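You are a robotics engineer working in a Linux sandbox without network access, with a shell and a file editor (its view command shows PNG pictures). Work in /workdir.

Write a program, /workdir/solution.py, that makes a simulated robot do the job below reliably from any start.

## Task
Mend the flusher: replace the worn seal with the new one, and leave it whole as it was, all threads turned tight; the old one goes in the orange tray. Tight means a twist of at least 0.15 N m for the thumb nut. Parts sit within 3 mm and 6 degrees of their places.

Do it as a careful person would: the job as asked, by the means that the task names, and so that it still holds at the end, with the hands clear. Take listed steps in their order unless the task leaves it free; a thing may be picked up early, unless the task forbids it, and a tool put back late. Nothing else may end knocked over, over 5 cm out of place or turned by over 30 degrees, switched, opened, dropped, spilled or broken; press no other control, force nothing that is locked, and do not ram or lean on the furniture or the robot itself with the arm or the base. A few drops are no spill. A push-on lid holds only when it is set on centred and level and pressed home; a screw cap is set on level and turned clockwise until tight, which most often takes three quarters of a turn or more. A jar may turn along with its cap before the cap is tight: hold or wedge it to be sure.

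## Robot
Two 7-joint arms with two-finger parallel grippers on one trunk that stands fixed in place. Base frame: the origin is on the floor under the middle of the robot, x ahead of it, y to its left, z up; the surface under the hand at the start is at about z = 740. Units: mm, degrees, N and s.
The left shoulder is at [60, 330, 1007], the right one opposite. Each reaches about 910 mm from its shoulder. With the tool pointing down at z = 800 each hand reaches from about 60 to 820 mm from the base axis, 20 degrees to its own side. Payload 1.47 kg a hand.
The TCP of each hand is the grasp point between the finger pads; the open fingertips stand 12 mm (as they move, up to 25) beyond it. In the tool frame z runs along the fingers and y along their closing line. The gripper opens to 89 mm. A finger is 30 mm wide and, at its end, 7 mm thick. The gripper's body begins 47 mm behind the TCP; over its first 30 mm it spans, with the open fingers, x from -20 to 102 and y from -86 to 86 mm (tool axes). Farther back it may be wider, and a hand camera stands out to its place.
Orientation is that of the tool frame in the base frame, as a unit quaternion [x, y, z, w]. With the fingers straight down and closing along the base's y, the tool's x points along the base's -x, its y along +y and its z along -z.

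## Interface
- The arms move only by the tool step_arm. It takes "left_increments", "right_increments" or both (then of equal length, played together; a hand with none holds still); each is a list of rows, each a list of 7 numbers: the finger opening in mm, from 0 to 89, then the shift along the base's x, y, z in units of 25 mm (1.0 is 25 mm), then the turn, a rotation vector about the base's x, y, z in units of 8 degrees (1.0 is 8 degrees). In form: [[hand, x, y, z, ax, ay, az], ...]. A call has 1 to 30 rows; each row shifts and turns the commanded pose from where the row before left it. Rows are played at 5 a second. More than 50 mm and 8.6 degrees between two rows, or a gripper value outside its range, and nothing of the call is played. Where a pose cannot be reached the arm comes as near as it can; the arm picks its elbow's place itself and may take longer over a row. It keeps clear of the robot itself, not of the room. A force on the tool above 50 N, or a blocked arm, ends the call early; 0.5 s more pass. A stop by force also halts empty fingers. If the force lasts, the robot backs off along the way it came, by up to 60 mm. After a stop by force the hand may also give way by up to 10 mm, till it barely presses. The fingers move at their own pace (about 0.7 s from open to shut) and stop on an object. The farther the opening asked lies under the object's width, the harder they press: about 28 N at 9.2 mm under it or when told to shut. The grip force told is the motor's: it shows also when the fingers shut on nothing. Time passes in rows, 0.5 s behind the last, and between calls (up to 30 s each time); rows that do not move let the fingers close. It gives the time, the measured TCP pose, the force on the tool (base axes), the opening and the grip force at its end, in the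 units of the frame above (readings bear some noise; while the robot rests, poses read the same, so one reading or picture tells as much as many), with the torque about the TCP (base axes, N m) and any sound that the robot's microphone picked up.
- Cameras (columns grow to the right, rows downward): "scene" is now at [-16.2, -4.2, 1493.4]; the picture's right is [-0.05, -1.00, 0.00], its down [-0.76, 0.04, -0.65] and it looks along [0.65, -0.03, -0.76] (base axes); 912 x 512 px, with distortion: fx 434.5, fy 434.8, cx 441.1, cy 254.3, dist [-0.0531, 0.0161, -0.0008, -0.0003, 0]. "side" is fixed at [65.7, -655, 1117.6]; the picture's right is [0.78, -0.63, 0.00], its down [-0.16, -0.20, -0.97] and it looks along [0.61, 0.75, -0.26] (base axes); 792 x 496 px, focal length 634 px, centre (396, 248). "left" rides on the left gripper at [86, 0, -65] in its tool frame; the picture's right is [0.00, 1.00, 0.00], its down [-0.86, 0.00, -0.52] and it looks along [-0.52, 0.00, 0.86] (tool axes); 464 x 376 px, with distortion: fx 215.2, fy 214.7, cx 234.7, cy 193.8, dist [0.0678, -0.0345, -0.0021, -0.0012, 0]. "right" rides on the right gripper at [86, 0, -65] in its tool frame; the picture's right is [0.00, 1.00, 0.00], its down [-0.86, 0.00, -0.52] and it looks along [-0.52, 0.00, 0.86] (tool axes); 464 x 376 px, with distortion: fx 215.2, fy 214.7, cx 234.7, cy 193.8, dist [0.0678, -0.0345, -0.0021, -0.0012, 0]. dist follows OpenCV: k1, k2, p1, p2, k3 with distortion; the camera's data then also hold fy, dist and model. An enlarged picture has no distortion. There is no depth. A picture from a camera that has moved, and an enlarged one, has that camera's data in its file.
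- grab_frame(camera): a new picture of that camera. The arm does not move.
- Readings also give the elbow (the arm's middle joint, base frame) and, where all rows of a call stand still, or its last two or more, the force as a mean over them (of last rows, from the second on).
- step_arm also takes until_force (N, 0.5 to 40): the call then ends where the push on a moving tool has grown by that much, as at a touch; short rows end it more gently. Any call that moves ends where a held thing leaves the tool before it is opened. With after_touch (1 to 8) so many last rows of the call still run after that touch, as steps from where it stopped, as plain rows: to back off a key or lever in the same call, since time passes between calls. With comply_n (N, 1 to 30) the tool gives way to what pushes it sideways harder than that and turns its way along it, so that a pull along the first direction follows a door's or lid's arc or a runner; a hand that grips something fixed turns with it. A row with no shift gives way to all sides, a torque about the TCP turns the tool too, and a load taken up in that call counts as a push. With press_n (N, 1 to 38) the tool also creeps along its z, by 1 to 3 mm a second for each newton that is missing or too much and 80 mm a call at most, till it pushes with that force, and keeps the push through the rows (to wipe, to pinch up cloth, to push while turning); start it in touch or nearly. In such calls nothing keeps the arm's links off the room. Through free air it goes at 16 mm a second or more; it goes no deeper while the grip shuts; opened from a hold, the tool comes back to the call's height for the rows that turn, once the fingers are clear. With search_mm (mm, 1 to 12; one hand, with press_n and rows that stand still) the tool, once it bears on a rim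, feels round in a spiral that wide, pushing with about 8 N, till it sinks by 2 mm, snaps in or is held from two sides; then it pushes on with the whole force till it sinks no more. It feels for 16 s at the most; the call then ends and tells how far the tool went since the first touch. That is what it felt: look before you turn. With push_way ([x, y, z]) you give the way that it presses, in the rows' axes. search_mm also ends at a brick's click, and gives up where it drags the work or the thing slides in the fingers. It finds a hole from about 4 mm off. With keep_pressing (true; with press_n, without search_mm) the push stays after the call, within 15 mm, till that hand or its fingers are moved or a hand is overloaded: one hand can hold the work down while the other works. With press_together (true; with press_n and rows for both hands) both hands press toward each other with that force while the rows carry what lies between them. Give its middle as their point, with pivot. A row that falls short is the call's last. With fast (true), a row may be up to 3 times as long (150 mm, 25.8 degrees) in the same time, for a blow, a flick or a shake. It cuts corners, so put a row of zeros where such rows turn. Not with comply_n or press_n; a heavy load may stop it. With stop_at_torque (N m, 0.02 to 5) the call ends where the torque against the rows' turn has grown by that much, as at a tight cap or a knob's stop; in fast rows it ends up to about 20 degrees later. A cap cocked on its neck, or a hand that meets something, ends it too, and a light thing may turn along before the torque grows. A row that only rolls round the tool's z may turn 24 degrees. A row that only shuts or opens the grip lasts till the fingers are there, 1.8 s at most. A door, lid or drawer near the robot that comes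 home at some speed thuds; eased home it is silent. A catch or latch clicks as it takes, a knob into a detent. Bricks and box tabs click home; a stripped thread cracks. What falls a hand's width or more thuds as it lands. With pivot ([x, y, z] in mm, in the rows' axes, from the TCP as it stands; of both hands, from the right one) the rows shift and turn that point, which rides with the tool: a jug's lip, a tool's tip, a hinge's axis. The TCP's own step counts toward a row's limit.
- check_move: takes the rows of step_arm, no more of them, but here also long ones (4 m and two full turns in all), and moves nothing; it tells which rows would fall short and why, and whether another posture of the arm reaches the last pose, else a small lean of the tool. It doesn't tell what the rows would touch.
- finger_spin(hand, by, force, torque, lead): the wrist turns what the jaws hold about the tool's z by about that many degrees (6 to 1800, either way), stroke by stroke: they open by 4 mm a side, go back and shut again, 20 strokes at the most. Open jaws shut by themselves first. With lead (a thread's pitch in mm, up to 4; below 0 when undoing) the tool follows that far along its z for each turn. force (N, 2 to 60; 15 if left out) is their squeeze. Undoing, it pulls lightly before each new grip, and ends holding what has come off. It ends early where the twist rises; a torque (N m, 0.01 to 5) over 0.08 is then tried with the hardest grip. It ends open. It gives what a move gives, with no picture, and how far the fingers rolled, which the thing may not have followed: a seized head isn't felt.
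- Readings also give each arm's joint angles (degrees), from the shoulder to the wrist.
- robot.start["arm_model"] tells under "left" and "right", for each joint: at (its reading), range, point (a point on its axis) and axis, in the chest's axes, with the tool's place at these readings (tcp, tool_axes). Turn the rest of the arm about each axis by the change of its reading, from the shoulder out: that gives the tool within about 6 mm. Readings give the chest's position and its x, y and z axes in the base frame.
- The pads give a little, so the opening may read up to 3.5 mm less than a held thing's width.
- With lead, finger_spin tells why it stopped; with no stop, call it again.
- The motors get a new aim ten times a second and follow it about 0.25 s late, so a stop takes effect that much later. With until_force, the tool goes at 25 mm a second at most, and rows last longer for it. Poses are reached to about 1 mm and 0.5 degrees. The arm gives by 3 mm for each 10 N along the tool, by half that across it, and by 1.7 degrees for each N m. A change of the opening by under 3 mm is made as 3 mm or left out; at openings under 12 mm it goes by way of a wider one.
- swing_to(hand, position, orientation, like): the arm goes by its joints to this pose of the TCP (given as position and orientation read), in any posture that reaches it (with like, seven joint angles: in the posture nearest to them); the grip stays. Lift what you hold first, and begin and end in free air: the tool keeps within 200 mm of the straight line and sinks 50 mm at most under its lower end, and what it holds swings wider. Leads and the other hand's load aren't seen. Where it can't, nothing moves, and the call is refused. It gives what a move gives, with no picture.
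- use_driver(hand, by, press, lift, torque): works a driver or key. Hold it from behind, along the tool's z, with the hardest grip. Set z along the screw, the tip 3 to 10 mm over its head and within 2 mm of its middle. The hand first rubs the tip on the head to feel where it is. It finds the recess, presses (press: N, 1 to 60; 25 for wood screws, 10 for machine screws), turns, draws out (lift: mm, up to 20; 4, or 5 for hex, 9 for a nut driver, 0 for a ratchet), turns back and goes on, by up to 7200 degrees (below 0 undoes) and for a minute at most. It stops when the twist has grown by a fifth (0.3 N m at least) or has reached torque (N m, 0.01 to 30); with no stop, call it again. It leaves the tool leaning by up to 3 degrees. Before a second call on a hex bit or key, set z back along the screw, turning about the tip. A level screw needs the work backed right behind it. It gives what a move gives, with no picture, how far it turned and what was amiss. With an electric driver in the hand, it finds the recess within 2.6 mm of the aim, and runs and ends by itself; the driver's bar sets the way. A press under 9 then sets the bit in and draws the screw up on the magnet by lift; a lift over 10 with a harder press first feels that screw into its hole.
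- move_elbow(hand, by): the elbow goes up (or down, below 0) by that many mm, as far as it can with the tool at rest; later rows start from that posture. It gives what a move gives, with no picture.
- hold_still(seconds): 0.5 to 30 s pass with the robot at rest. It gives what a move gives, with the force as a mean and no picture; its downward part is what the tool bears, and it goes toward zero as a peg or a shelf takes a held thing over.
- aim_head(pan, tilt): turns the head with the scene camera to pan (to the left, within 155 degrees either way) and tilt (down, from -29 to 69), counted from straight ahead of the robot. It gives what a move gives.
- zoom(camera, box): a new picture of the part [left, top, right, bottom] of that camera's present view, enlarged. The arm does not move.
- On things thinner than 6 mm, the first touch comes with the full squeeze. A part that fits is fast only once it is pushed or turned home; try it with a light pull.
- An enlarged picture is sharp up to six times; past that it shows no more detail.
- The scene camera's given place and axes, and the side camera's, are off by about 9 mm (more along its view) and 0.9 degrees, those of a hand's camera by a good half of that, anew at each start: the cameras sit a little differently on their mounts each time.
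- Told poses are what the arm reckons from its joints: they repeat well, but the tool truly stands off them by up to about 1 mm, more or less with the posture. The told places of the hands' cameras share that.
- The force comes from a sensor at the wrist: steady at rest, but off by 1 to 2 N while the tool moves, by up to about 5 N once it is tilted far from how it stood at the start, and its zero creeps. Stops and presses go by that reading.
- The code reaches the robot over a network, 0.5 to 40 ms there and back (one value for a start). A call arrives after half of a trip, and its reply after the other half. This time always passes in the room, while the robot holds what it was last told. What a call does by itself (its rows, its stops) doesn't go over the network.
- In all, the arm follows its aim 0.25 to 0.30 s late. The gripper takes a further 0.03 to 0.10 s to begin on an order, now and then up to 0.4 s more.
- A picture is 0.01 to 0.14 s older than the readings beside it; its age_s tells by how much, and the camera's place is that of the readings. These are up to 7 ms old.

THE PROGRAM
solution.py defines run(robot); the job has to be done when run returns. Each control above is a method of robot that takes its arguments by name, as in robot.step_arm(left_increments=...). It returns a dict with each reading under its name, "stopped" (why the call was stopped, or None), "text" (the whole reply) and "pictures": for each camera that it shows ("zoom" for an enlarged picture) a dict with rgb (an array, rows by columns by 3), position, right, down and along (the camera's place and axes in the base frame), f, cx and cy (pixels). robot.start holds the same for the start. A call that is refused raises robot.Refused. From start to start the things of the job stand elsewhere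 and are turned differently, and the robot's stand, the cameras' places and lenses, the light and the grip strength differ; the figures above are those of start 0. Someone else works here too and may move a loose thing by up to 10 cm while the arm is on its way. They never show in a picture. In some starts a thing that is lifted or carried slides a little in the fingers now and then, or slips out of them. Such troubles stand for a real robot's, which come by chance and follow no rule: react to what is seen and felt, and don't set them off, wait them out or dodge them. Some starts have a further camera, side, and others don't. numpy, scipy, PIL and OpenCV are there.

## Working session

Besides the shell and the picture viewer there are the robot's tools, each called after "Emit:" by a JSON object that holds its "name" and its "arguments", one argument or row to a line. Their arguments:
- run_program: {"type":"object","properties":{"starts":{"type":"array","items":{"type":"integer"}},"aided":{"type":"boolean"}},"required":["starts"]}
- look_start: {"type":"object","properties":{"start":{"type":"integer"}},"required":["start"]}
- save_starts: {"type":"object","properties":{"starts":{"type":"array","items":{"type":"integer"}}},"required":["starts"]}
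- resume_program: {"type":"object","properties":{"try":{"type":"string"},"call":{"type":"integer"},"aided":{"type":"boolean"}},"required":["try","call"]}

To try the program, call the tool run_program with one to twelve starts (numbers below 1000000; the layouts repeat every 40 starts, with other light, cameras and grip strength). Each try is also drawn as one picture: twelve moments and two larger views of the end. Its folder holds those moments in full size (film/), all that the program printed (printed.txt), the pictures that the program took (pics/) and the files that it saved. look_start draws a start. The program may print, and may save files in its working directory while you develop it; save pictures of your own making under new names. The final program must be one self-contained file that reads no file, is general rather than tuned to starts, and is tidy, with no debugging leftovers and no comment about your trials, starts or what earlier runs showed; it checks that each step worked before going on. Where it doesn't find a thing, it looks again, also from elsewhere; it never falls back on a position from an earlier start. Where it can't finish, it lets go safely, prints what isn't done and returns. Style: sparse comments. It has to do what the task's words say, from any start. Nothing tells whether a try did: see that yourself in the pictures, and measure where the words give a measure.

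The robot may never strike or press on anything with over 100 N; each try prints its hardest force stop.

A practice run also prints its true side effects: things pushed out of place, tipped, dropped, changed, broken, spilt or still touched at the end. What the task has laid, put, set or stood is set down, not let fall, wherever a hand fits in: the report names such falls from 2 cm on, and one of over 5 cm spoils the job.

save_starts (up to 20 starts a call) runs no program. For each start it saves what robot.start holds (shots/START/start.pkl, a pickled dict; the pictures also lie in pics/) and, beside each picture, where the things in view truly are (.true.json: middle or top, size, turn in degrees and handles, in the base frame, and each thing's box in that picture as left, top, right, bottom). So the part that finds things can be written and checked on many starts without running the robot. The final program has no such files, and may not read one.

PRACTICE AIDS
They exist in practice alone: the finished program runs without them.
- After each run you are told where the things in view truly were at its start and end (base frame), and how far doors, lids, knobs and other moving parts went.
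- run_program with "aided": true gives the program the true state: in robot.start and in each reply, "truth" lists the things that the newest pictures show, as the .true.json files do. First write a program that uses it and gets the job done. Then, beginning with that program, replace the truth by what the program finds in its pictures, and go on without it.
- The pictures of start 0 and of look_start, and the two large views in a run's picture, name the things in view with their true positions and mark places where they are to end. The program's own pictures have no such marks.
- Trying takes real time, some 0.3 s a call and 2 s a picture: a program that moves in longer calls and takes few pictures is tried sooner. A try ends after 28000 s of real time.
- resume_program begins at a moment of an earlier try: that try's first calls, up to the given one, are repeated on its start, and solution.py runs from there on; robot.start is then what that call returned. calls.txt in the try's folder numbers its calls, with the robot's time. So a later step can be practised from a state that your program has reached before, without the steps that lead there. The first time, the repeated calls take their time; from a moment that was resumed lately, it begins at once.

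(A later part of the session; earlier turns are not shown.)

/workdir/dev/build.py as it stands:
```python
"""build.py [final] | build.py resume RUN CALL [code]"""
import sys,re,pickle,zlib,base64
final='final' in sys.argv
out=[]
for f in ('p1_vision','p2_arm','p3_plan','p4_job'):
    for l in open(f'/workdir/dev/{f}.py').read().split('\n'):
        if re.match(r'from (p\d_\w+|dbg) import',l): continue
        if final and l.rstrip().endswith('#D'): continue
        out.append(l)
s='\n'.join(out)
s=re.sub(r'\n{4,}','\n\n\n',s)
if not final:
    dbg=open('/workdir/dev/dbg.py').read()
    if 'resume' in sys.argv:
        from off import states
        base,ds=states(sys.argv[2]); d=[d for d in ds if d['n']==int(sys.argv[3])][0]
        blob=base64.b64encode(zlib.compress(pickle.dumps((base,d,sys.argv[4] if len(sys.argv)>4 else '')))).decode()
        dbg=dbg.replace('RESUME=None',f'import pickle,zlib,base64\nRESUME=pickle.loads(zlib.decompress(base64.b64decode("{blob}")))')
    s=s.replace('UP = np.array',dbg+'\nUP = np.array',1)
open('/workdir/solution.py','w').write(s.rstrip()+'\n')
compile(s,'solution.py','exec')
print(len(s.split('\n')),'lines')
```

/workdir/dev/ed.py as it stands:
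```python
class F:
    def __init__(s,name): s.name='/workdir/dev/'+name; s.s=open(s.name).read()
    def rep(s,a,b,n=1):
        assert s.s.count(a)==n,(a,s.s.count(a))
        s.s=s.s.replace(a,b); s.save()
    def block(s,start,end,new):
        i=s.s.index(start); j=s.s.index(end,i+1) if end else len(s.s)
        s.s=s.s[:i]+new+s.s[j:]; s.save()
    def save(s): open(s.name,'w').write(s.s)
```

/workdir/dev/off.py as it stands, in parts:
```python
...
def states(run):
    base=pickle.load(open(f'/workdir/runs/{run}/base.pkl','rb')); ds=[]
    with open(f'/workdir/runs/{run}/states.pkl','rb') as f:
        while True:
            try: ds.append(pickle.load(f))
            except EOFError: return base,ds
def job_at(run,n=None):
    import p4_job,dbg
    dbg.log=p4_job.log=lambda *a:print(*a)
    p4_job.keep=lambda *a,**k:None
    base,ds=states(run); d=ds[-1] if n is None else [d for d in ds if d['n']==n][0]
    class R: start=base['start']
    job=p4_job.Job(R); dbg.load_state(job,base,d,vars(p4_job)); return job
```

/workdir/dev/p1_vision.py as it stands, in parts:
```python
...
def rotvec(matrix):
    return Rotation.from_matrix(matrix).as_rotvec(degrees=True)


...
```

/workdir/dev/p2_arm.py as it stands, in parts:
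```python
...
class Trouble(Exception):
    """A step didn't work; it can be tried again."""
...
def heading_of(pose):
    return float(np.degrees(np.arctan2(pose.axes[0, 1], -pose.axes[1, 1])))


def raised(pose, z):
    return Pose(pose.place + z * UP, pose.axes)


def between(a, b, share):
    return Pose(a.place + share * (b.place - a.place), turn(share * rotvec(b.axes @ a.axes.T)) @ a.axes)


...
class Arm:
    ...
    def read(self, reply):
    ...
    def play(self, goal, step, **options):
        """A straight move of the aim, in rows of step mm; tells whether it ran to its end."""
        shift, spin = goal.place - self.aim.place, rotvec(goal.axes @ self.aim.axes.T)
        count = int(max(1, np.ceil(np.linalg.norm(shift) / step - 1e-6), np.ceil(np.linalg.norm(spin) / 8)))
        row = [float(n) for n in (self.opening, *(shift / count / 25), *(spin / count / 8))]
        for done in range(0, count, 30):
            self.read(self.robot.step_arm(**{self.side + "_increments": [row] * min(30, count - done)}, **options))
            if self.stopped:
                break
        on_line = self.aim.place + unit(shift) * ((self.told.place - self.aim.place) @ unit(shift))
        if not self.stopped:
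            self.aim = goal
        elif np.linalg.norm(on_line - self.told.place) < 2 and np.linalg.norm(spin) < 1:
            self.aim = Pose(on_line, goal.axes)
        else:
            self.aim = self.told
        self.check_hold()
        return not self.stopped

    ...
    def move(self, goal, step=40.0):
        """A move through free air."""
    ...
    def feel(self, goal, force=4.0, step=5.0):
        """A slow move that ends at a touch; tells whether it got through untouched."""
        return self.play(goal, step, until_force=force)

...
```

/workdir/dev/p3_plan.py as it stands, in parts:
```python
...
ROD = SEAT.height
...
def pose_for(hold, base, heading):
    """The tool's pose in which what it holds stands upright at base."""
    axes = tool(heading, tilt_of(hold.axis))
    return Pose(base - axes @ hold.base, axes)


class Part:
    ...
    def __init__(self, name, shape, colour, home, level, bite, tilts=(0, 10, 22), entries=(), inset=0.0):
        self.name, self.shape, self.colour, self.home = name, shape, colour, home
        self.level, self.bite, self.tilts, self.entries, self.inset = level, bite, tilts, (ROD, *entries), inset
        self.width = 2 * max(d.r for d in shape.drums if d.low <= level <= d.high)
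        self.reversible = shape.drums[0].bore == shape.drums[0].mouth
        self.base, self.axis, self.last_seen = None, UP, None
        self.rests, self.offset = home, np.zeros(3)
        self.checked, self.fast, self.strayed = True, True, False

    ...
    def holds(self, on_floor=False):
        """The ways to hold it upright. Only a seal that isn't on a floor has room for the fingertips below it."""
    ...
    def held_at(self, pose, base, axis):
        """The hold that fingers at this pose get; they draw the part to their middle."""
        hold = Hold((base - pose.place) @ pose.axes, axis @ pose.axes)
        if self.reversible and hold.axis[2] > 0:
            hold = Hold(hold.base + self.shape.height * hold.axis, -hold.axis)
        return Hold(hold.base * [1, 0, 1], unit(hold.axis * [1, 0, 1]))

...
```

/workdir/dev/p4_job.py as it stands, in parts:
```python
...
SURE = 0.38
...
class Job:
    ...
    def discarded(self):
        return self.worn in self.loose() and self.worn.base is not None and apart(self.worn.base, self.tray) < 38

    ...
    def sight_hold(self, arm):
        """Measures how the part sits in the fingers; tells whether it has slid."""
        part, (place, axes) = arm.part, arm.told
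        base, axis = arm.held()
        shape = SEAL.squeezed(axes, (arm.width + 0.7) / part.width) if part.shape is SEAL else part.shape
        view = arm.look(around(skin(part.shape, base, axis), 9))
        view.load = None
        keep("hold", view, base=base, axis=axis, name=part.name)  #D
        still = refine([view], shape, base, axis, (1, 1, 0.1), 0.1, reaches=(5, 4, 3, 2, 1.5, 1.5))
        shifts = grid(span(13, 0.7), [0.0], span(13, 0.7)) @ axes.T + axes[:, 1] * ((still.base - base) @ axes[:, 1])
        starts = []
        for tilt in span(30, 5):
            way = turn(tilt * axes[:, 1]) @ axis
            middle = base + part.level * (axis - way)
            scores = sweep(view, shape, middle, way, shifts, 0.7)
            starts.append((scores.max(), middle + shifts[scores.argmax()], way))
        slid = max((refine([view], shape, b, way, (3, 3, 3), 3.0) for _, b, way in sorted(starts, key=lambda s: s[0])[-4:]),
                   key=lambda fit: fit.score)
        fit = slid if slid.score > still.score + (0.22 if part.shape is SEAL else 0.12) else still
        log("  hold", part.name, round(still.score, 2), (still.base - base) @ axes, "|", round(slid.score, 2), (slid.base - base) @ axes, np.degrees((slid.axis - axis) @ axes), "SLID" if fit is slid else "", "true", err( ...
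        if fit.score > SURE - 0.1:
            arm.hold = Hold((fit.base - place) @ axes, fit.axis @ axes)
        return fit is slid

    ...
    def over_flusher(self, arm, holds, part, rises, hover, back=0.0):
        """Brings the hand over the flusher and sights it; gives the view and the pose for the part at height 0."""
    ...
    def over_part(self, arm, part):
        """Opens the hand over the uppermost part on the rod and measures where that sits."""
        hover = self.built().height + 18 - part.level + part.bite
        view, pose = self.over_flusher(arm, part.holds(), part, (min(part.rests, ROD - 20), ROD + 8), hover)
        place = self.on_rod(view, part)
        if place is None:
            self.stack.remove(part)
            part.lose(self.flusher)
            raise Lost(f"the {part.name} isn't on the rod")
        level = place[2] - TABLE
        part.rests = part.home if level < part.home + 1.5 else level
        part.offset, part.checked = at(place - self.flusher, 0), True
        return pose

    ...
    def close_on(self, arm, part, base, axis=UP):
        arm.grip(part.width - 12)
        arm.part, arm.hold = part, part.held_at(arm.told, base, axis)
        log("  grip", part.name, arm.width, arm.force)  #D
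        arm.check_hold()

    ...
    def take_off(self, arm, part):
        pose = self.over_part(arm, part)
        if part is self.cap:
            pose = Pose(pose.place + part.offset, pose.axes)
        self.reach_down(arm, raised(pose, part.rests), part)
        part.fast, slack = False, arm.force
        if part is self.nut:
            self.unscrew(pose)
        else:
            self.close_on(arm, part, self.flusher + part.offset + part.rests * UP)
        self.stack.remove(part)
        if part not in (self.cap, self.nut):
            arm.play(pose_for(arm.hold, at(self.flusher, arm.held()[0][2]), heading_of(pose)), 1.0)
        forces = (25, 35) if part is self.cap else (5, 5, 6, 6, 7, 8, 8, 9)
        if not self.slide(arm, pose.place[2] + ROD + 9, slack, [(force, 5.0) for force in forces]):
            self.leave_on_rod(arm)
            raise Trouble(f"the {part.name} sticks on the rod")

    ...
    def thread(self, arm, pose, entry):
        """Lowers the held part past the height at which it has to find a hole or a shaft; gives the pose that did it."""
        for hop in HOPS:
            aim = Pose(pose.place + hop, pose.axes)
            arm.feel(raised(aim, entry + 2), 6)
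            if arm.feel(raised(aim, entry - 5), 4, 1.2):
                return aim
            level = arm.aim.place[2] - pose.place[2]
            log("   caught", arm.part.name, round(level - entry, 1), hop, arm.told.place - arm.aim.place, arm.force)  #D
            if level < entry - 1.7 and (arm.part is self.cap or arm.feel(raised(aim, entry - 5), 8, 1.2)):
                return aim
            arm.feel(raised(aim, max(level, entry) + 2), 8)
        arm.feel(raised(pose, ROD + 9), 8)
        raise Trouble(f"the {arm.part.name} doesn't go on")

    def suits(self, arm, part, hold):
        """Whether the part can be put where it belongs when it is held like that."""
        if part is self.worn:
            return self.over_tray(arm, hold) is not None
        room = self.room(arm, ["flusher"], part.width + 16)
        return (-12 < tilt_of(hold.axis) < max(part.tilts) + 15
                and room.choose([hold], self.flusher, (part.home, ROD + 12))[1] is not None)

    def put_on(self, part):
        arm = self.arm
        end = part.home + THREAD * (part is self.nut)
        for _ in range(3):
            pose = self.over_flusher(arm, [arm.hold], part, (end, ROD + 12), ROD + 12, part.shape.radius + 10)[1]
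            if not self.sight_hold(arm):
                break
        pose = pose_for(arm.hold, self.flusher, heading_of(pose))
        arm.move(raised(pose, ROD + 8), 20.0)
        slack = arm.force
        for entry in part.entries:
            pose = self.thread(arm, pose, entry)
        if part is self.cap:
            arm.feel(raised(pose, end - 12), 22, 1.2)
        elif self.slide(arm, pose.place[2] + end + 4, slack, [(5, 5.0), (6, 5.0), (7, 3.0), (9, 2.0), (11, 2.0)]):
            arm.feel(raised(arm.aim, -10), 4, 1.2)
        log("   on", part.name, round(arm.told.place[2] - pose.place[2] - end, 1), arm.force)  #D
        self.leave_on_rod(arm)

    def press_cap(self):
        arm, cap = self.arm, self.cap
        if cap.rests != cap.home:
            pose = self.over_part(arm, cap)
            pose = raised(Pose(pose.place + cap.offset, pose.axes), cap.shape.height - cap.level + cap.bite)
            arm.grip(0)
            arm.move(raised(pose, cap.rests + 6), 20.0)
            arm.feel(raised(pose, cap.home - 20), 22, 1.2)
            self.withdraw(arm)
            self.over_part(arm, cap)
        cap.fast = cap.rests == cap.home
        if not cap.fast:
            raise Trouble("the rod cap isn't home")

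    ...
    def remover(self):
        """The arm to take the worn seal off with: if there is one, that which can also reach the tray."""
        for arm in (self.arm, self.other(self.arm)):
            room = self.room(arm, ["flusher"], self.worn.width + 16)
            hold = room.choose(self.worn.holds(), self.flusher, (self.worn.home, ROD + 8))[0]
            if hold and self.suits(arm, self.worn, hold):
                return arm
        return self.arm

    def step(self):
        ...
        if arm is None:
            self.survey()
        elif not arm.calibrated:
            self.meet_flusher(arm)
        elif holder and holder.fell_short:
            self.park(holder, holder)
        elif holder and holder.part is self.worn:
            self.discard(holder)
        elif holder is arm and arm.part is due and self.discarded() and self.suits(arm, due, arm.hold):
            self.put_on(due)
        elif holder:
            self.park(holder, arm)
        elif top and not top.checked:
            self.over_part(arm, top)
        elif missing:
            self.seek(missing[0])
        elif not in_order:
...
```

```bash
cd /workdir/runs; grep -v finger_spin 023_start54/log.txt | sed -n '48,100p' | cut -c1-210; awk '$1>=130 && $1<=160' 023_start54/trace.txt | sed -e 's/ T\[[^]]*\]//' | cut -c1-210
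```

```text
[135 374s]   flusher 4 [0.7, 0.7, 0.36] err [0.4 0. ]
[136 374s]   rod 0.64 [-0.4  0.3  0. ] err [0.1 0.3]
[136 374s]   level lift tube 0.75 0.76 [ 0.3 -0.1  0.8] home
[139 380s]   grip lift tube 22.9 [0.4 0.2 0.6]
[141 385s] STEP ['worn seal'] ['lift tube']
[145 393s]   hold lift tube 0.09 [-0.3 -0.6 -0. ] | 0.2 [12.5 -0.4  6.4] [-30.8   0.    9. ]  true err [-15.7  -1.8  -0.6] tilt 66
[148 397s]   down lift tube 8.7 [-0.3 -0.1  0.7]
[151 399s]   spot lift tube 8 1 0.0
[152 399s]   spot lift tube 30 1 0.0
[152 399s] TROUBLE the lift tube isn't where it was
[152 399s] STEP ['worn seal'] []
[154 401s]   spot lift tube 150 1 0.0
[154 401s]   spot lift tube 150 25 (0.65, (-9.0), ([-0.2,  0.9, -0.4]), 'err [ 111.4 -114.9   -4. ] tilt 101')
[154 401s] STEP ['worn seal'] []
[156 414s]   flusher 4 [0.05, 0.04, 0.03] err [  69.  -133.7] tilt 7
[156 414s]   flusher 4 [0.08, 0.08, 0.07] err [  73.2 -130.4] tilt 7
[156 414s]   flusher 4 [0.09, 0.09, 0.07] err [  72.7 -130.2] tilt 7
[157 414s]   flusher 25 [0.08, 0.04, 0.03] err [  96.9 -114.9] tilt 7
[157 414s]   flusher 25 [0.1, 0.09, 0.09] err [ 80.2 -85.5] tilt 7
[157 414s]   flusher 25 [0.17, 0.15, 0.14] err [ 75.8 -98.1] tilt 7
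[159 416s]   flusher 150 [0.43, 0.4, 0.37] err [3. 3.] tilt 7
[159 416s]   flusher 150 [0.39, 0.39, 0.3] err [1.2 3.2] tilt 7
[159 416s]   flusher 150 [0.55, 0.42, 0.4] err [-0.8  4.3] tilt 7
[161 419s]   flusher 4 [0.31, 0.3, 0.18] err [1.3 0.1] tilt 7
[161 419s]   flusher 4 [0.32, 0.25, 0.16] err [1.3 0. ] tilt 7
[161 419s]   flusher 4 [0.43, 0.21, 0.13] err [2.6 0. ] tilt 7
[162 419s]   flusher 25 [0.51, 0.49, 0.43] err [ 8.4 -0.7] tilt 7
[164 420s]   flusher 4 [0.43, 0.31, 0.3] err [5.6 0.1] tilt 7
[164 420s]   flusher 4 [0.28, 0.23, 0.21] err [ 5.4 -0.3] tilt 7
[164 420s]   flusher 4 [0.43, 0.25, 0.25] err [2.3 0.2] tilt 7
[165 420s]   flusher 25 [0.5, 0.5, 0.45] err [5.9 0.1] tilt 7
[166 420s]   rod 0.24 [-2.  -0.5  0. ] err [ 3.8 -0.4] tilt 7
[166 420s]   level worn seal 0.55 0.63 [-3.2  0.3  4.2] home
[168 426s] TROUBLE the fingers met something on the way to the worn seal
[169 430s] STEP ['worn seal'] []
[171 431s]   flusher 4 [0.4, 0.37, 0.27] err [ 5.5 -0.1] tilt 7
[171 431s]   flusher 4 [0.28, 0.27, 0.26] err [ 5.5 -0.2] tilt 7
[171 431s]   flusher 4 [0.46, 0.24, 0.24] err [ 2.2 -0. ] tilt 7
[172 431s]   rod 0.21 [2.  1.1 0. ] err [4.2 1.1] tilt 7
[172 431s]   level worn seal 0.46 0.6 [0.2 0.3 4. ] AWAY
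[174 437s] TROUBLE the fingers met something on the way to the worn seal
[175 441s] STEP ['worn seal'] []
[177 442s]   flusher 4 [0.4, 0.29, 0.29] err [5.8 0. ] tilt 7
[177 442s]   flusher 4 [0.31, 0.27, 0.18] err [2.6 0.4] tilt 7
[177 442s]   flusher 4 [0.6, 0.35, 0.34] err [2.6 0.5] tilt 7
[178 442s]   rod 0.24 [-3.4 -0.2  0. ] err [-0.8  0.3] tilt 7
[178 442s]   level worn seal 0.45 0.61 [ 0.  -0.   4.3] AWAY
[180 448s] TROUBLE the fingers met something on the way to the worn seal
130 369.6 step_arm left n1 g58 d[0. 0. 0.] p[490.1, 90.8, 772.7] F[0.5, 0.2, 0.5] w58.3 j[ 17.  23.  12. 124.  -8.  35.   6.] None []
131 371.1 step_arm left n5 g58 d[ 0.  0. 62.] p[489.6, 90.7, 834.9] F[0.1, 0.0, 0.4] w58.3 j[ 16.  15.  13. 122.  -5.  43.   3.] None []
133 372.4 step_arm left n3 g40 d[38.4 39.5 94.5] p[527.1, 130.6, 929.6] F[0.5, 0.3, 0.4] w39.6 j[ 12.   9.  11. 112.  -2.  58.   0.] None []
134 373.8 step_arm left n4 g40 d[115.4 118.2  -0.1] p[643.1, 247.8, 929.7] F[0.8, -0.5, 0.7] w39.6 j[ 5. 25.  4. 90. -1. 65.  1.] None []
137 374.9 step_arm left n1 g40 d[0.1 0.1 0. ] p[643.4, 249.1, 929.2] F[0.3, 0.2, 0.5] w39.2 j[ 5. 25.  4. 90. -2. 65.  1.] None []
138 379.1 step_arm left n18 g40 d[ -0.1  -0.2 -85.1] p[643.6, 248.8, 844.2] F[0.4, 0.2, 0.5] w39.2 j[ 5. 30.  4. 97. -2. 53.  1.] None []
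139 380.0 step_arm left n1 g12 d[0. 0. 0.] p[643.5, 248.8, 844.8] F[0.4, 0.2, 0.6] w22.9 j[ 5. 30.  4. 97. -2. 53.  1.] None []
140 380.8 step_arm left n1 g12 d[ 0.4 -0.1  0.6] p[643.5, 248.8, 844.8] F[0.6, 0.2, 0.5] w22.9 j[ 5. 30.  4. 97. -2. 53.  1.] None []
141 385.3 step_arm left n20 g12 d[ 0.   0.  98.4] p[644.1, 248.3, 943.7] F[0.6, 0.1, 0.3] w22.9 j[ 5. 24.  4. 89. -2. 67.  1.] None []
142 386.8 step_arm left n4 g12 d[-76.5  80.9   0. ] p[568.4, 326.1, 944.8] F[2.6, -3.4, 2.5] w22.9 j[  0.   8.   0. 111.   1.  60.   1.] None []
143 388.4 step_arm left n5 g12 d[-78.  84. -31.] p[489.5, 412.6, 912.0] F[0.5, 0.0, 0.1] w22.9 j[ -5.  -2.  -5. 129.  -1.  54.   1.] None []
144 392.6 step_arm left n18 g12 d[  0.9  -2.5 -88.2] p[491.2, 411.7, 823.2] F[0.6, 0.2, 0.4] w22.9 j[ -6.   8.  -5. 134.   1.  38.  -1.] None []
146 393.6 step_arm left n1 g12 d[ 0.  0. -5.] p[491.3, 411.7, 819.2] F[0.5, 0.0, 0.6] w22.9 j[ -6.   8.  -5. 134.   1.  38.  -1.] None []
147 395.0 step_arm left n4 g12 d[ -0.9  -1.6 -17.4] p[490.1, 409.4, 802.1] F[0.4, -0.1, 0.3] w22.9 j[ -5.  10.  -5. 135.   2.  35.  -1.] None []
148 396.8 step_arm left n23 g12 d[  0.   0. -27.] p[489.9, 409.9, 797.5] F[-0.3, -0.1, 0.7] w22.9 j[ -6.  11.  -5. 135.   2.  34.  -1.] stopped in row 6 (left hand): the force on the tool changed by as much as 
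149 397.7 step_arm left n1 g38 d[0. 0. 0.] p[491.0, 409.9, 797.2] F[0.5, 0.1, 0.6] w38.1 j[ -6.  11.  -5. 135.   2.  34.  -1.] None []
150 399.3 step_arm left n5 g38 d[ 0.  0. 62.] p[490.2, 409.6, 859.5] F[0.2, 0.0, 0.4] w38.1 j[ -5.   3.  -5. 133.   0.  44.   0.] None []
153 400.9 step_arm left n2 g89 d[-0.9 -0.1 76.5] p[489.5, 409.3, 935.2] F[0.3, 0.2, 0.0] w88.9 j[ -5.  -4.  -5. 127.  -1.  57.   0.] None []
155 413.6 step_arm left n6 g64 d[ 148.7 -160.7   -8.2] p[638.0, 250.3, 926.5] F[0.3, 0.0, 0.4] w63.6 j[  4.   8.   4. 129.  -1.   8.   1.] None []
158 416.4 step_arm left n5 g89 d[ 5.1 -2.   9.5] p[643.4, 246.8, 936.7] F[0.3, 0.1, 0.4] w88.9 j[ 5. 24.  4. 90. -2. 66.  1.] None []
160 419.3 step_arm left n5 g64 d[-77.1 136.   -9.1] p[565.6, 382.1, 928.1] F[0.2, -0.1, 0.6] w64.0 j[ -3.  -5.  -4. 144.  -4.   6.   3.] None []
```

View /workdir/runs/023_start54/film.png

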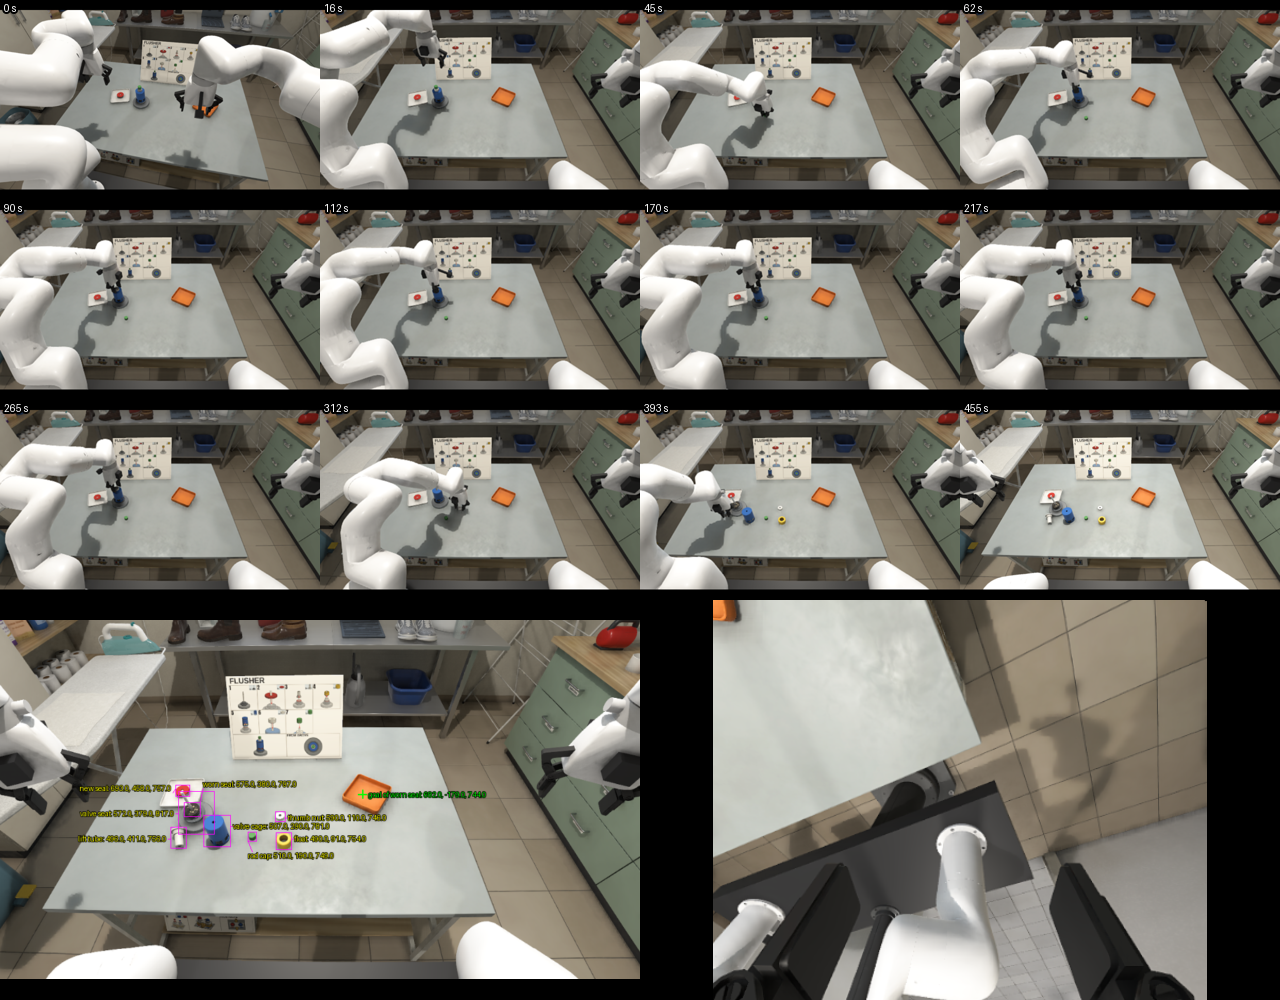

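```bash
cd /workdir/runs; grep -H SLID 01[1-9]*/log.txt 02*/log.txt | cut -c1-200 | sed -e 's/\/log.txt//' | tail -n 50; grep -v finger_spin 023_start47/log.txt | grep -B8 -A32 -m1 TROUBLE | cut -c1-250
```

```text
017_start20:[245 526s]   hold float 0.48 [ 0.2 -0.5  0.2] | 0.71 [-0.7 -0.5  1.2] [0.1 0.1 0. ] SLID true err [-1.7 -1.3 -0.7]
017_start21:[233 506s]   hold float 0.52 [ 0.5  0.3 -0.1] | 0.77 [ 1.1  0.2 -1.1] [0.2 0.  0. ] SLID true err [-0.2 -0.4 -0.1]
017_start21:[261 537s]   hold valve cage 0.54 [1.1 0.4 0.3] | 0.79 [0.6 0.4 0.9] [ 0.2  0.1 -0. ] SLID true err [-0.  -0.5 -0.4]
017_start23:[189 455s]   hold worn seal 0.38 [-0.2 -0.2 -0.1] | 0.59 [ 2.4  0.2 -2.5] [-1.3  0.   0. ] SLID true err [2.3 0.5 2. ]
019_start16:[216 522s]   hold lift tube 0.43 [0.5 0.6 0.2] | 0.6 [-1.   0.6  1.1] [ 0.3 -0.   0. ] SLID true err [ 0.1 -0.3  0. ]
019_start25:[266 572s]   hold valve cage 0.3 [ 0.8 -0.1 -0.5] | 0.68 [-1.1  0.8  1.8] [ 3.5 -4.3  4.1] SLID true err [40.2 -2.6 41. ] tilt 90
019_start26:[406 889s]   hold rod cap 0.37 [-0.3 -0.  -0.4] | 0.92 [-1.  -0.8 -0.2] [-0.3  0.9 -0.4] SLID true err [-0.1  0.5 -0.3] tilt 1
019_start27:[276 616s]   hold float 0.14 [-0.1 -0.1  0. ] | 0.71 [ 0.4  0.7 -4.6] [-0.2 -0.   0. ] SLID true err [ 0.4 -0.7  0.4]
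019_start34:[268 636s]   hold lift tube 0.39 [ 0.4 -0.1  0. ] | 0.57 [-0.2 -0.1  1.3] [ 0.1 -0.2  0. ] SLID true err [ 0.  -0.4 -1.2]
019_start34:[328 719s]   hold valve cage 0.51 [-0.4  0.9 -0.1] | 0.73 [-1.   1.   1.3] [-0.1 -0.1 -0.1] SLID true err [ 0.9 -0.2 -0.5]
020_start10:[282 646s]   hold valve cage 0.59 [-0.7  0.4 -0.2] | 0.72 [-0.3  0.5 -0.7] [-0. -0. -0.] SLID true err [-0.  -0.2  0. ]
020_start10:[286 647s]   hold valve cage 0.47 [ 0.8 -0.3  0.3] | 0.73 [ 0.2 -0.4  0.9] [0. 0. 0.] SLID true err [-0.7 -0.3 -0.5]
020_start25:[89 306s]   hold thumb nut 0.32 [-2.   0.4 -0. ] | 0.59 [-0.9  0.5 -1.6] [ 0.4 -0.1  0. ] SLID true err [-1.9 -0.3 -0.2]
020_start25:[259 569s]   hold float 0.55 [-0.1 -0.2  0.2] | 0.71 [-0.7 -0.2  0.9] [0.1 0.1 0. ] SLID true err [-0.5 -0.9  0.1]
020_start25:[263 570s]   hold float 0.54 [ 0.1  0.9 -0.2] | 0.71 [ 0.8  0.9 -1.1] [-0.   0.1  0. ] SLID true err [-0.6 -0.5 -0.5]
020_start29:[104 328s]   hold valve cage 0.31 [-0.  -0.1  0. ] | 0.76 [-0.1 -0.1  3.1] [ 0.1 -0.1 -0. ] SLID true err [-0.4  0.5 -0.2]
020_start30:[218 530s]   hold lift tube 0.19 [ 0.1  0.2 -0. ] | 0.55 [ 0.3 -0.5  3.8] [ 0.5 -0.3  0. ] SLID true err [-1.7  0.7 -0.8]
020_start30:[222 531s]   hold lift tube 0.49 [ 0.6 -0.2 -0.2] | 0.68 [ 1.4 -0.2 -0.5] [-0.8  0.3  0. ] SLID true err [ 0.6  1.  -0.2] tilt 1
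020_start30:[402 893s]   hold rod cap 0.64 [-0.2 -0.6 -0. ] | 0.76 [ 1.4 -0.7 -1.1] [-1.4  0.4  0. ] SLID true err [0.8 1.2 0.9] tilt 1
020_start6:[200 513s]   hold worn seal 0.22 [ 1.4 -0.3  0.9] | 0.58 [ 3.8 -0.1  0.2] [-4.5 -3.6 -2.6] SLID true err [0.5 0.9 3.4] tilt 3
021_start6:[209 542s]   hold worn seal 0.26 [ 0.4 -0.3  0.3] | 0.56 [ 3.5  0.3 -0.4] [-5.4 -4.2 -3.1] SLID true err [1.  0.3 3.7] tilt 3
022_start12:[107 331s]   hold valve cage 0.33 [0.7 0.2 0. ] | 0.78 [0.6 0.5 1.8] [ 0.2 -0.3  0. ] SLID true err [-0.7  0.4  0.9]
022_start12:[235 531s]   hold float 0.55 [-0.7  0.5 -0.2] | 0.75 [ 0.   0.4 -1. ] [-0.   0.1  0. ] SLID true err [-0.4  0.6  0.8]
022_start12:[263 561s]   hold valve cage 0.64 [ 0.3 -0.3 -0.3] | 0.83 [ 0.8 -0.4 -0.8] [-0.1  0.1  0. ] SLID true err [-0.9 -0.2  0.7]
022_start2:[266 582s]   hold valve cage 0.52 [-0.3 -0.2 -0.3] | 0.8 [ 0.2 -0.2 -1. ] [-0. -0. -0.] SLID true err [ 0.3  0.4 -0.2]
022_start29:[235 539s]   hold float 0.49 [0.5 0.1 0.2] | 0.75 [-0.3 -0.1  1.2] [0.2 0.2 0. ] SLID true err [-0.5  0.4 -0.1]
022_start29:[239 540s]   hold float 0.47 [-0.6 -0.3 -0.1] | 0.74 [ 0.2 -0.2 -1.4] [-0.  -0.1 -0. ] SLID true err [-0.3  0.5  0. ]
022_start33:[108 335s]   hold valve cage 0.62 [ 0.8  0.8 -0.1] | 0.74 [ 1.1  1.3 -0.3] [-0.  -0.7  0. ] SLID true err [-1.8 -0.4 -0.1] tilt 1
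022_start33:[299 668s]   hold valve cage 0.61 [-0.6  0.3 -0.2] | 0.78 [ 0.3  0.1 -0.8] [-0.3  0.2  0. ] SLID true err [-1.2 -0.5  0.1]
022_start5:[106 338s]   hold valve cage 0.63 [-0.2 -0.1 -0.2] | 0.76 [ 0.4 -0.6 -0.5] [-0.2  0.5  0. ] SLID true err [0.7 0.3 0.2] tilt 1
022_start5:[265 572s]   hold valve cage 0.31 [-0.3  0.  -0. ] | 0.72 [ 0.  -0.1  5.2] [-0.   0.1  0. ] SLID true err [ 0.7  0.2 -0.1]
022_start6:[88 308s]   hold thumb nut 0.44 [1.3 0.9 0.1] | 0.58 [-0.3  0.8  1.6] [ 0.3  0.1 -0. ] SLID true err [-1.  -0.8  0.1]
022_start6:[272 625s]   hold float 0.12 [ 0.7 -0.6 -0. ] | 0.71 [ 0.2  0.4 -6. ] [0.  0.2 0. ] SLID true err [-0.4 -0.6 -0.4]
023_start41:[165 440s]   hold worn seal 0.34 [ 0.3 -0.2  0.1] | 0.56 [ 2.7  0.  -1.9] [-1.9 -0.6 -1.2] SLID true err [ 1.6 -1.4  2.9] tilt 1
023_start47:[105 335s]   hold valve cage 0.32 [-0.1 -0.3 -0. ] | 0.74 [ 0.3 -0.2  5.5] [-0.1  0.   0. ] SLID true err [ 0.1 -0.4  0.1]
023_start49:[244 556s]   hold float 0.57 [-0.1  0.6  0.2] | 0.72 [-0.7  0.6  0.9] [0.1 0.  0. ] SLID true err [ 0.7 -0.5 -0.3]
023_start49:[248 557s]   hold float 0.58 [ 0.2 -0.1 -0.1] | 0.71 [ 0.8 -0.1 -0.9] [-0.   0.1  0. ] SLID true err [ 2.  -0.7 -0. ]
023_start49:[275 587s]   hold valve cage 0.37 [0.  0.3 0. ] | 0.8 [0.3 0.  2.8] [-0.   0.3  0. ] SLID true err [ 1.7 -0.7  0.3]
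023_start55:[186 463s]   hold new seal 0.35 [0.3 0.3 0.2] | 0.65 [ 2.4  0.  -2.1] [-0.9  2.1 -0.6] SLID true err [ 2.  -0.3  1.6] tilt 2
023_start55:[212 496s]   hold lift tube 0.47 [ 0.3 -0.5  0.1] | 0.6 [-0.7 -0.8  0.7] [0.2 0.4 0. ] SLID true err [ 0.1  0.2 -0.3]
023_start55:[261 556s]   hold valve cage 0.39 [ 0.4 -0.2  0.1] | 0.8 [-0.7 -1.   1.3] [0.  0.4 0. ] SLID true err [-0.1 -0.2 -1.1]
023_start57:[106 326s]   hold valve cage 0.61 [ 0.2 -0.4 -0.2] | 0.76 [ 0.9 -0.8 -0.6] [-0.2  0.5  0. ] SLID true err [0.6 0.1 0.9] tilt 1
023_start57:[375 833s]   hold rod cap 0.54 [ 0.  -0.4 -0.1] | 0.68 [ 1.6 -0.4 -1.4] [-0.5 -0.2  0. ] SLID true err [ 1.3 -0.3  0.9]
023_start58:[90 301s]   hold thumb nut 0.16 [-0.6 -0.4 -0. ] | 0.64 [-1.2 -0.4 -1.5] [ 0.4 -0.3  0. ] SLID true err [-1.   0.3  0.5]
023_start58:[145 388s]   hold lift tube 0.17 [-1.  -0.2 -0. ] | 0.61 [ 0.7 -0.4  9. ] [-0.1  0.1 -0. ] SLID true err [-0.6  0.1 -0.1]
023_start58:[193 470s]   hold new seal 0.22 [-0.5 -0.3 -0.3] | 0.48 [-0.1 -0.7 -2.1] [ 0.1 -1.5  0.1] SLID true err [-0.4  0.   1.6] tilt 2
023_start60:[216 508s]   hold lift tube 0.38 [ 0.5 -0.8  0.1] | 0.5 [-0.5 -0.9  0.9] [ 0.2 -0.1  0. ] SLID true err [ 1.  -0.5  0.2]
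023_start60:[267 573s]   hold valve cage 0.48 [ 0.1 -1.   0.3] | 0.78 [-0.4 -1.2  1. ] [-0.1  0.2  0. ] SLID true err [ 1.  -0.3  0.2]
023_start60:[271 574s]   hold valve cage 0.65 [ 0.   0.8 -0.3] | 0.77 [ 0.4  0.8 -0.7] [-0.   0.1  0. ] SLID true err [ 0.9 -0.7 -0.1]
023_start61:[105 332s]   hold valve cage 0.54 [-1.1  0.2 -0.2] | 0.82 [ 0.5  0.5 -0.8] [-0.7 -0.1  0. ] SLID true err [ 1.7 -0.2 -0.4] tilt 1
[157 419s] STEP [] ['worn seal']
[162 435s]   tray True err [0.2 2.3]
[163 435s]   hold worn seal 0.51 [ 0.1  0.1 -0. ] | 0.62 [ 1.2  0.3 -1. ] [-0.9 -1.5 -0.6]  true err [-0.7  0.1 -0.1] tilt 1
[166 440s]   down worn seal 8.5 [ 0.2 -0.2  0.4]
[169 443s]   spot worn seal 8 1 (0.86, (4.0), ([0., 0., 1.]), 'err [-0.9 -0.5  0. ]')
[170 443s] STEP [] []
[176 467s]   spot new seal 8 1 0.0
[177 467s]   spot new seal 30 1 (0.75, (14.0), ([0., 0., 1.]), 'err [-0.4  0.2  0. ]')
[178 469s] TROUBLE the left arm didn't get where it was sent (fell short)
[178 469s] STEP [] []
[181 475s]       # swing_to {'hand': 'left'} | None [] [329.9, 450.3, 1131.7] 62.3 [-40. -34.  11. 120.   6.  94.  -7.]
[186 492s]   spot new seal 8 1 (0.87, (14.0), ([0., 0., 1.]), 'err [-0.5 -0.1  0. ]')
[189 497s]   grip new seal 44.4 [ 0.1 -0.1  0.2]
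[190 499s] STEP [] ['new seal']
[194 503s]   flusher 4 [0.51, 0.29, 0.24] err [-0.6 -0.8]
[195 503s]   rod 0.77 [-0.2  0.3  0. ] err [-0.8 -0.6]
[196 503s]   hold new seal 0.71 [0.3 1.  0.1] | 0.8 [ 0.4  1.1 -0.1] [ 0.5 -1.9  0.4]  true err [-0.2  0.3 -0.6] tilt 2
[199 508s]    caught new seal -2.1 [0. 0. 0.] [0.1 0.1 0. ] [-0.1 -0.7 -0.1]
[201 511s]    rubs new seal -72.8 [-0.6 -1.2 -0.7]
[204 517s]    on new seal 0.5 [ 0.1 -0.4 -0.1]
[206 523s] STEP ['new seal'] []
[208 524s]   flusher 4 [0.83, 0.31, 0.25] err [-1.1 -0.9]
[209 524s]   rod 0.75 [0.1 0.4 0. ] err [-0.9 -0.5]
[209 524s]   level new seal 0.78 0.78 [-0.4  0.1 -0.2] home
[209 524s] STEP ['new seal'] []
[213 534s]   spot lift tube 8 1 (0.72, (0.0), ([0., 0., 1.]), 'err [-1.  -0.2  0. ]')
[216 539s]   grip lift tube 23.2 [-0.2 -0.1 -0.5]
[217 541s] STEP ['new seal'] ['lift tube']
[218 542s]       # step_arm {} | stopped in row 4 (left hand): the held thing left the tool; the commanded pose is now the measured one [] [510.1, 10.3, 886.9] 12.0 [  2.  25.  38. 104. -18.  58.  12.]
[218 542s] TROUBLE the lift tube has left the hand
[218 542s] STEP ['new seal'] []
[220 543s]   spot lift tube 150 1 (0.62, (0.0), ([0., 0., 1.]), 'err [-0.3  0.1  0. ]')
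[220 543s] STEP ['new seal'] []
[222 548s]   spot lift tube 8 2 (0.72, (0.0), ([0., 0., 1.]), 'err [ 0.  -0.2  0. ]')
[225 554s]   grip lift tube 22.8 [-0.4 -0.1 -0.1]
[226 555s] STEP ['new seal'] ['lift tube']
[230 560s]   flusher 4 [0.77, 0.75, 0.31] err [-0.6 -0.2]
[231 560s]   rod 0.69 [0.  0.1 0. ] err [-0.6 -0.1]
[232 560s]   hold lift tube 0.54 [-0.3 -0.2 -0. ] | 0.54 [-0.4 -0.4 -0. ] [0.1 0.3 0. ]  true err [-0.8 -0.3 -0.5]
[237 570s]    on lift tube -0.1 [ 0.  -0.2  0.2]
[239 575s] STEP ['lift tube'] []
```

```bash
cd /workdir/runs; awk '$1>=171 && $1<=190' 023_start47/trace.txt | sed -e 's/ F\[[^]]*\] T\[[^]]*\]//' | cut -c1-210;  awk '$1>=262 && $1<=272' 022_start6/trace.txt | sed -e 's/ T\[[^]]*\]//' | cut -c1-210; grep -E '^\[2(6[0-9]|7[0-9]) ' 022_start6/log.txt | cut -c1-200
```

```text
171 445.8 step_arm left n5 g64 d[-75.1 157.1  23. ] p[531.9, -58.9, 856.6] w62.3 j[ 49.  22. -12. 124. -19.   0.  27.] None []
172 452.3 step_arm left n30 g64 d[ 43.3 142.4  -6.5] p[574.1, 82.5, 851.2] w62.3 j[ 38.  17. -15. 133. -18.  -4.  24.] None []
173 459.0 step_arm left n30 g64 d[ 43.3 142.4  -6.5] p[616.2, 223.2, 845.4] w62.3 j[ 16.  17.  -8. 134. -17.  -6.  19.] None []
174 465.6 step_arm left n30 g64 d[ 43.3 142.4  -6.5] p[657.8, 363.8, 838.8] w62.3 j[ -6.  22.   0. 127. -15.  -4.  14.] None []
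175 466.6 step_arm left n2 g64 d[ 2.9  9.5 -0.4] p[661.2, 373.0, 838.8] w62.3 j[ -7.  23.   1. 126. -15.  -4.  13.] None []
178 468.7 step_arm left n1 g64 d[-16.8  -0.6  -0. ] p[643.5, 373.8, 838.9] w62.3 j[ -7.  20.   0. 130. -15.  -5.  13.] None []
179 471.6 step_arm left n8 g64 d[-78.5  19.1 293. ] p[566.1, 392.7, 1131.1] w62.3 j[-19. -13.  10. 113.   4.  55.   0.] None []
180 474.4 step_arm left n7 g64 d[-235.6   57.2    0.2] p[330.5, 450.6, 1130.9] w62.3 j[-26. -34.   2. 120.   1.  93.  -1.] None []
181 475.4 swing_to left n1 g0 d[0 0 0] p[329.9, 450.3, 1131.7] w62.3 j[-40. -34.  11. 120.   6.  94.  -7.] None []
182 478.1 step_arm left n6 g64 d[238.3 -54.4   0. ] p[567.6, 395.7, 1132.4] w62.3 j[-34. -14.  24. 112.   9.  55.  -4.] None []
183 484.6 step_arm left n30 g64 d[  38.5   -8.8 -142.7] p[606.3, 386.5, 988.1] w62.3 j[-32.  -3.  26. 128.   4.  25.  -1.] None []
184 491.2 step_arm left n30 g64 d[  38.5   -8.8 -142.7] p[645.5, 377.1, 843.9] w62.3 j[-16.  20.   7. 128. -30.  -2.  25.] None []
185 492.1 step_arm left n2 g64 d[ 2.6 -0.6 -9.5] p[647.7, 377.1, 834.5] w62.3 j[-14.  22.   4. 128. -31.  -3.  26.] None []
187 493.0 step_arm left n1 g64 d[-0.1 -0.3  0. ] p[647.7, 376.9, 834.8] w62.3 j[-14.  22.   4. 128. -31.  -3.  26.] None []
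188 495.9 step_arm left n12 g64 d[ -0.2   0.6 -59.7] p[648.1, 376.4, 774.4] w62.3 j[  1.  32. -11. 127. -29. -15.  28.] None []
189 496.9 step_arm left n1 g36 d[0. 0. 0.] p[648.3, 377.0, 775.0] w44.4 j[  1.  32. -11. 127. -28. -15.  28.] None []
190 498.8 step_arm left n3 g36 d[ 0.  0. 30.] p[648.8, 376.0, 804.4] w43.9 j[ -3.  27.  -7. 128. -30. -10.  28.] None []
262 616.1 step_arm left n21 g60 d[-29.  -14.2 -95.6] p[430.4, 9.3, 832.9] F[0.1, -0.5, -0.8] w60.0 j[-14.  27.  59. 121. -31.  49.  22.] None []
264 617.0 step_arm left n1 g60 d[-0.2 -0.2  0. ] p[430.4, 9.3, 833.2] F[0.0, -0.5, -0.9] w60.0 j[-14.  27.  59. 121. -31.  49.  22.] None []
265 620.1 step_arm left n13 g60 d[ -0.    0.1 -61.9] p[430.1, 9.2, 770.7] F[-0.1, -0.2, -0.8] w60.0 j[ -7.  34.  50. 122. -39.  42.  27.] None []
266 621.3 step_arm left n1 g32 d[0. 0. 0.] p[430.4, 9.2, 770.9] F[-0.3, -0.4, -0.7] w43.2 j[ -7.  34.  50. 122. -39.  42.  27.] None []
267 622.4 step_arm left n3 g32 d[ 0.  0. 30.] p[429.5, 9.2, 800.8] F[0.1, -0.2, -0.7] w43.2 j[-10.  30.  53. 122. -34.  45.  24.] None []
268 624.0 step_arm left n5 g32 d[ 22.   17.8 127.4] p[452.0, 27.2, 928.1] F[-0.1, -0.5, -1.2] w43.2 j[-25.  17.  68. 114. -18.  61.  13.] None []
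269 625.4 step_arm left n4 g32 d[66.  53.6  0.2] p[518.1, 80.6, 928.5] F[0.2, -0.3, -0.4] w43.2 j[-25.  22.  60. 108. -21.  63.  15.] None []
[260 610s]   rod 0.63 [0.2 0.4 0. ] err [-0.3  0.1]
[260 610s]   level lift tube 0.71 0.72 [ 0.  -1.  -0.1] home
[260 610s] STEP ['lift tube'] []
[263 616s]   spot float 8 1 (0.8, (0.0), ([0., 0., 1.]), 'err [-0.7 -0.1  0. ]')
[266 621s]   grip float 43.2 [-0.3 -0.4 -0.7]
[267 622s] STEP ['lift tube'] ['float']
[270 625s]   flusher 4 [0.67, 0.6, 0.35] err [0.7 0.7]
[271 625s]   rod 0.73 [-0.4  0.   0. ] err [0.2 0.7]
[272 625s]   hold float 0.12 [ 0.7 -0.6 -0. ] | 0.71 [ 0.2  0.4 -6. ] [0.  0.2 0. ] SLID true err [-0.4 -0.6 -0.4]
[274 627s]   flusher 4 [0.67, 0.66, 0.52] err [0.4 0.6]
[275 627s]   rod 0.72 [-0.3 -0.   0. ] err [0.1 0.6]
[276 627s]   hold float 0.7 [0.1 0.2 0. ] | 0.73 [0.1 0.2 0.1] [-0.  -0.1 -0. ]  true err [-0.7 -0.6  0. ]
```

```bash
cd /workdir/dev; cat > /tmp/e6.py <<'E'
from ed import F
a=F('p2_arm.py')
a.block('''        shift, spin = goal.place - self.aim.place''','''        on_line =''','''        while True:
            shift, spin = goal.place - self.aim.place, rotvec(goal.axes @ self.aim.axes.T)
            count = int(max(1, np.ceil(np.linalg.norm(shift) / step - 1e-6), np.ceil(np.linalg.norm(spin) / 8)))
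            row = [float(n) for n in (self.opening, *(shift / count / 25), *(spin / count / 8))]
            self.read(self.robot.step_arm(**{self.side + "_increments": [row] * min(count, 30)}, **options))
            if self.stopped or count <= 30:
                break
            if np.linalg.norm(self.told.place - between(self.aim, goal, 30 / count).place) > 10:
                self.stopped = "fell short"
                break
            self.aim = self.told
''')
p=F('p3_plan.py')
p.rep("""        self.width = 2 * max""","""        self.between_fingers = shape.height - level + bite
        self.width = 2 * max""")
j=F('p4_job.py')
j.rep("""        view, pose = self.over_flusher(arm, part.holds(), part, (min(part.rests, ROD - 20), ROD + 8), hover)""",
"""        view, pose = self.over_flusher(arm, part.holds(), part, (min(part.rests, ROD - 20), part.clear), hover)""")
p.rep("""        self.between_fingers = shape.height - level + bite
""","""        self.gripped = shape.height - level + bite
        # the height at which it is off the rod however far it has slid in the fingers
        self.clear = ROD + 6 + self.gripped
""")
j.rep("pose.place[2] + ROD + 9, slack,","pose.place[2] + part.clear, slack,")
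j.rep("cap.shape.height - cap.level + cap.bite)","cap.gripped)")
j.rep("""        arm.feel(raised(pose, ROD + 9), 8)
        raise""","""        arm.feel(raised(pose, arm.part.clear), 8)
        raise""")
j.rep("(self.worn.home, ROD + 8))[0]","(self.worn.home, self.worn.clear))[0]")
j.rep("""        if fit.score > SURE - 0.1:
            arm.hold = Hold""","""        part.checked = fit.score > SURE - 0.1
        if part.checked:
            arm.hold = Hold""")
j.rep("""        arm.part, arm.hold = part, part.held_at(arm.told, base, axis)
""","""        arm.part, arm.hold, part.checked = part, part.held_at(arm.told, base, axis), True
""")
j.rep("""        pose = pose_for(arm.hold, self.flusher, heading_of(pose))
        arm.move(raised(pose, ROD + 8), 20.0)""","""        if not part.checked:
            raise Trouble(f"the {part.name} can't be made out in the hand")
        pose = pose_for(arm.hold, self.flusher, heading_of(pose))
        arm.move(raised(pose, ROD + 18), 20.0)""")
j.rep("arm.part is due and self.discarded() and self.suits(arm, due, arm.hold):","arm.part is due and due.checked and self.discarded() and self.suits(arm, due, arm.hold):")
E
PYTHONPATH=. python3 /tmp/e6.py; python3 build.py; OMP_NUM_THREADS=1 python3 dry.py 'range(40)' | grep -v ' ok .*\[\]'; grep -h -B3 -A12 -m1 TROUBLE ../runs/023_start40/log.txt ../runs/023_start60/log.txt | grep -v finger_spin| cut -c1-220
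```

```text
1686 lines
[19 32s]   level rod cap 0.6 0.62 [ 0.5 -0.1  0.8] home
[22 36s]   grip rod cap 21.6 [-0.2 -0.1  0.1]
[23 37s]       # step_arm {'until_force': 25} | stopped in row 4 (left hand): the held thing left the tool; the commanded pose is now the measured one ['heard: pop'] [621.0, 203.2, 923.4] 9.2 [-19.  27.  39.  95. -18.  6
[23 37s] TROUBLE the rod cap has left the hand
[24 38s] STEP ['thumb nut'] []
[24 38s] STEP ['rod cap'] []
[26 40s]   flusher 4 [0.68, 0.68, 0.31] err [ 0.4 -0.2]
[26 40s]   level rod cap 0.55 0.65 [ 0.2 -0.4  1.6] AWAY
[26 40s] STEP ['rod cap'] []
[28 40s]   flusher 4 [0.67, 0.67, 0.33] err [ 0.1 -0.1]
[28 40s]   level rod cap 0.5 0.64 [ 0.4 -0.5  2. ] AWAY
[31 44s]   grip rod cap 21.6 [-0.3 -0.1  0. ]
[32 46s] STEP ['thumb nut'] ['rod cap']
[35 53s]   hold rod cap 0.64 [ 0.5 -0.6  0. ] | 0.7 [ 0.8 -0.7 -0. ] [-0.9  0.4  0. ]  true err [ 1.2 -0.   1.1]
[38 59s]   down rod cap 0.6 [-0.2  0.   0.5]
[41 61s]   spot rod cap 8 2 (0.51, (0.0), ([0., 0., 1.]), 'err [-0.2 -0.7 -0.5]')
--
[289 595s] STEP ['valve cage'] []
[292 603s]   spot thumb nut 8 1 (0.53, (0.0), ([0., 0., 1.]), 'err [ 1.7 -0.8  0. ]')
[295 608s]   grip thumb nut 17.6 [0.7 0.1 0.2]
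[295 608s] TROUBLE the thumb nut has left the hand
[296 610s] STEP ['valve cage'] []
[298 611s]   spot thumb nut 150 1 (0.76, (0.0), ([0., 0., 1.]), 'err [ 1.4 -0.6  0. ]')
[298 611s] STEP ['valve cage'] []
[301 618s]   spot thumb nut 8 1 (0.53, (0.0), ([0., 0., 1.]), 'err [ 0.8 -0.6  0. ]')
[304 623s]   grip thumb nut 29.5 [0.5 0.3 0.1]
[305 624s] STEP ['valve cage'] ['thumb nut']
[309 629s]   flusher 4 [0.78, 0.77, 0.24] err [ 1.6 -0.5]
[310 629s]   rod 0.71 [-0.1  0.1  0. ] err [ 1.5 -0.4]
[311 629s]   hold thumb nut 0.55 [ 0.3 -0.6  0.1] | 0.59 [-0.5 -0.5  0.8] [ 0.1 -0.4  0. ]  true err [ 1.9 -1.2 -0.1] tilt 1
[316 636s]    on thumb nut -0.5 [0.8 0.5 0.4]
[318 639s] STEP ['thumb nut'] []
[320 640s]   flusher 4 [0.56, 0.32, 0.29] err [ 1.4 -1. ]
```

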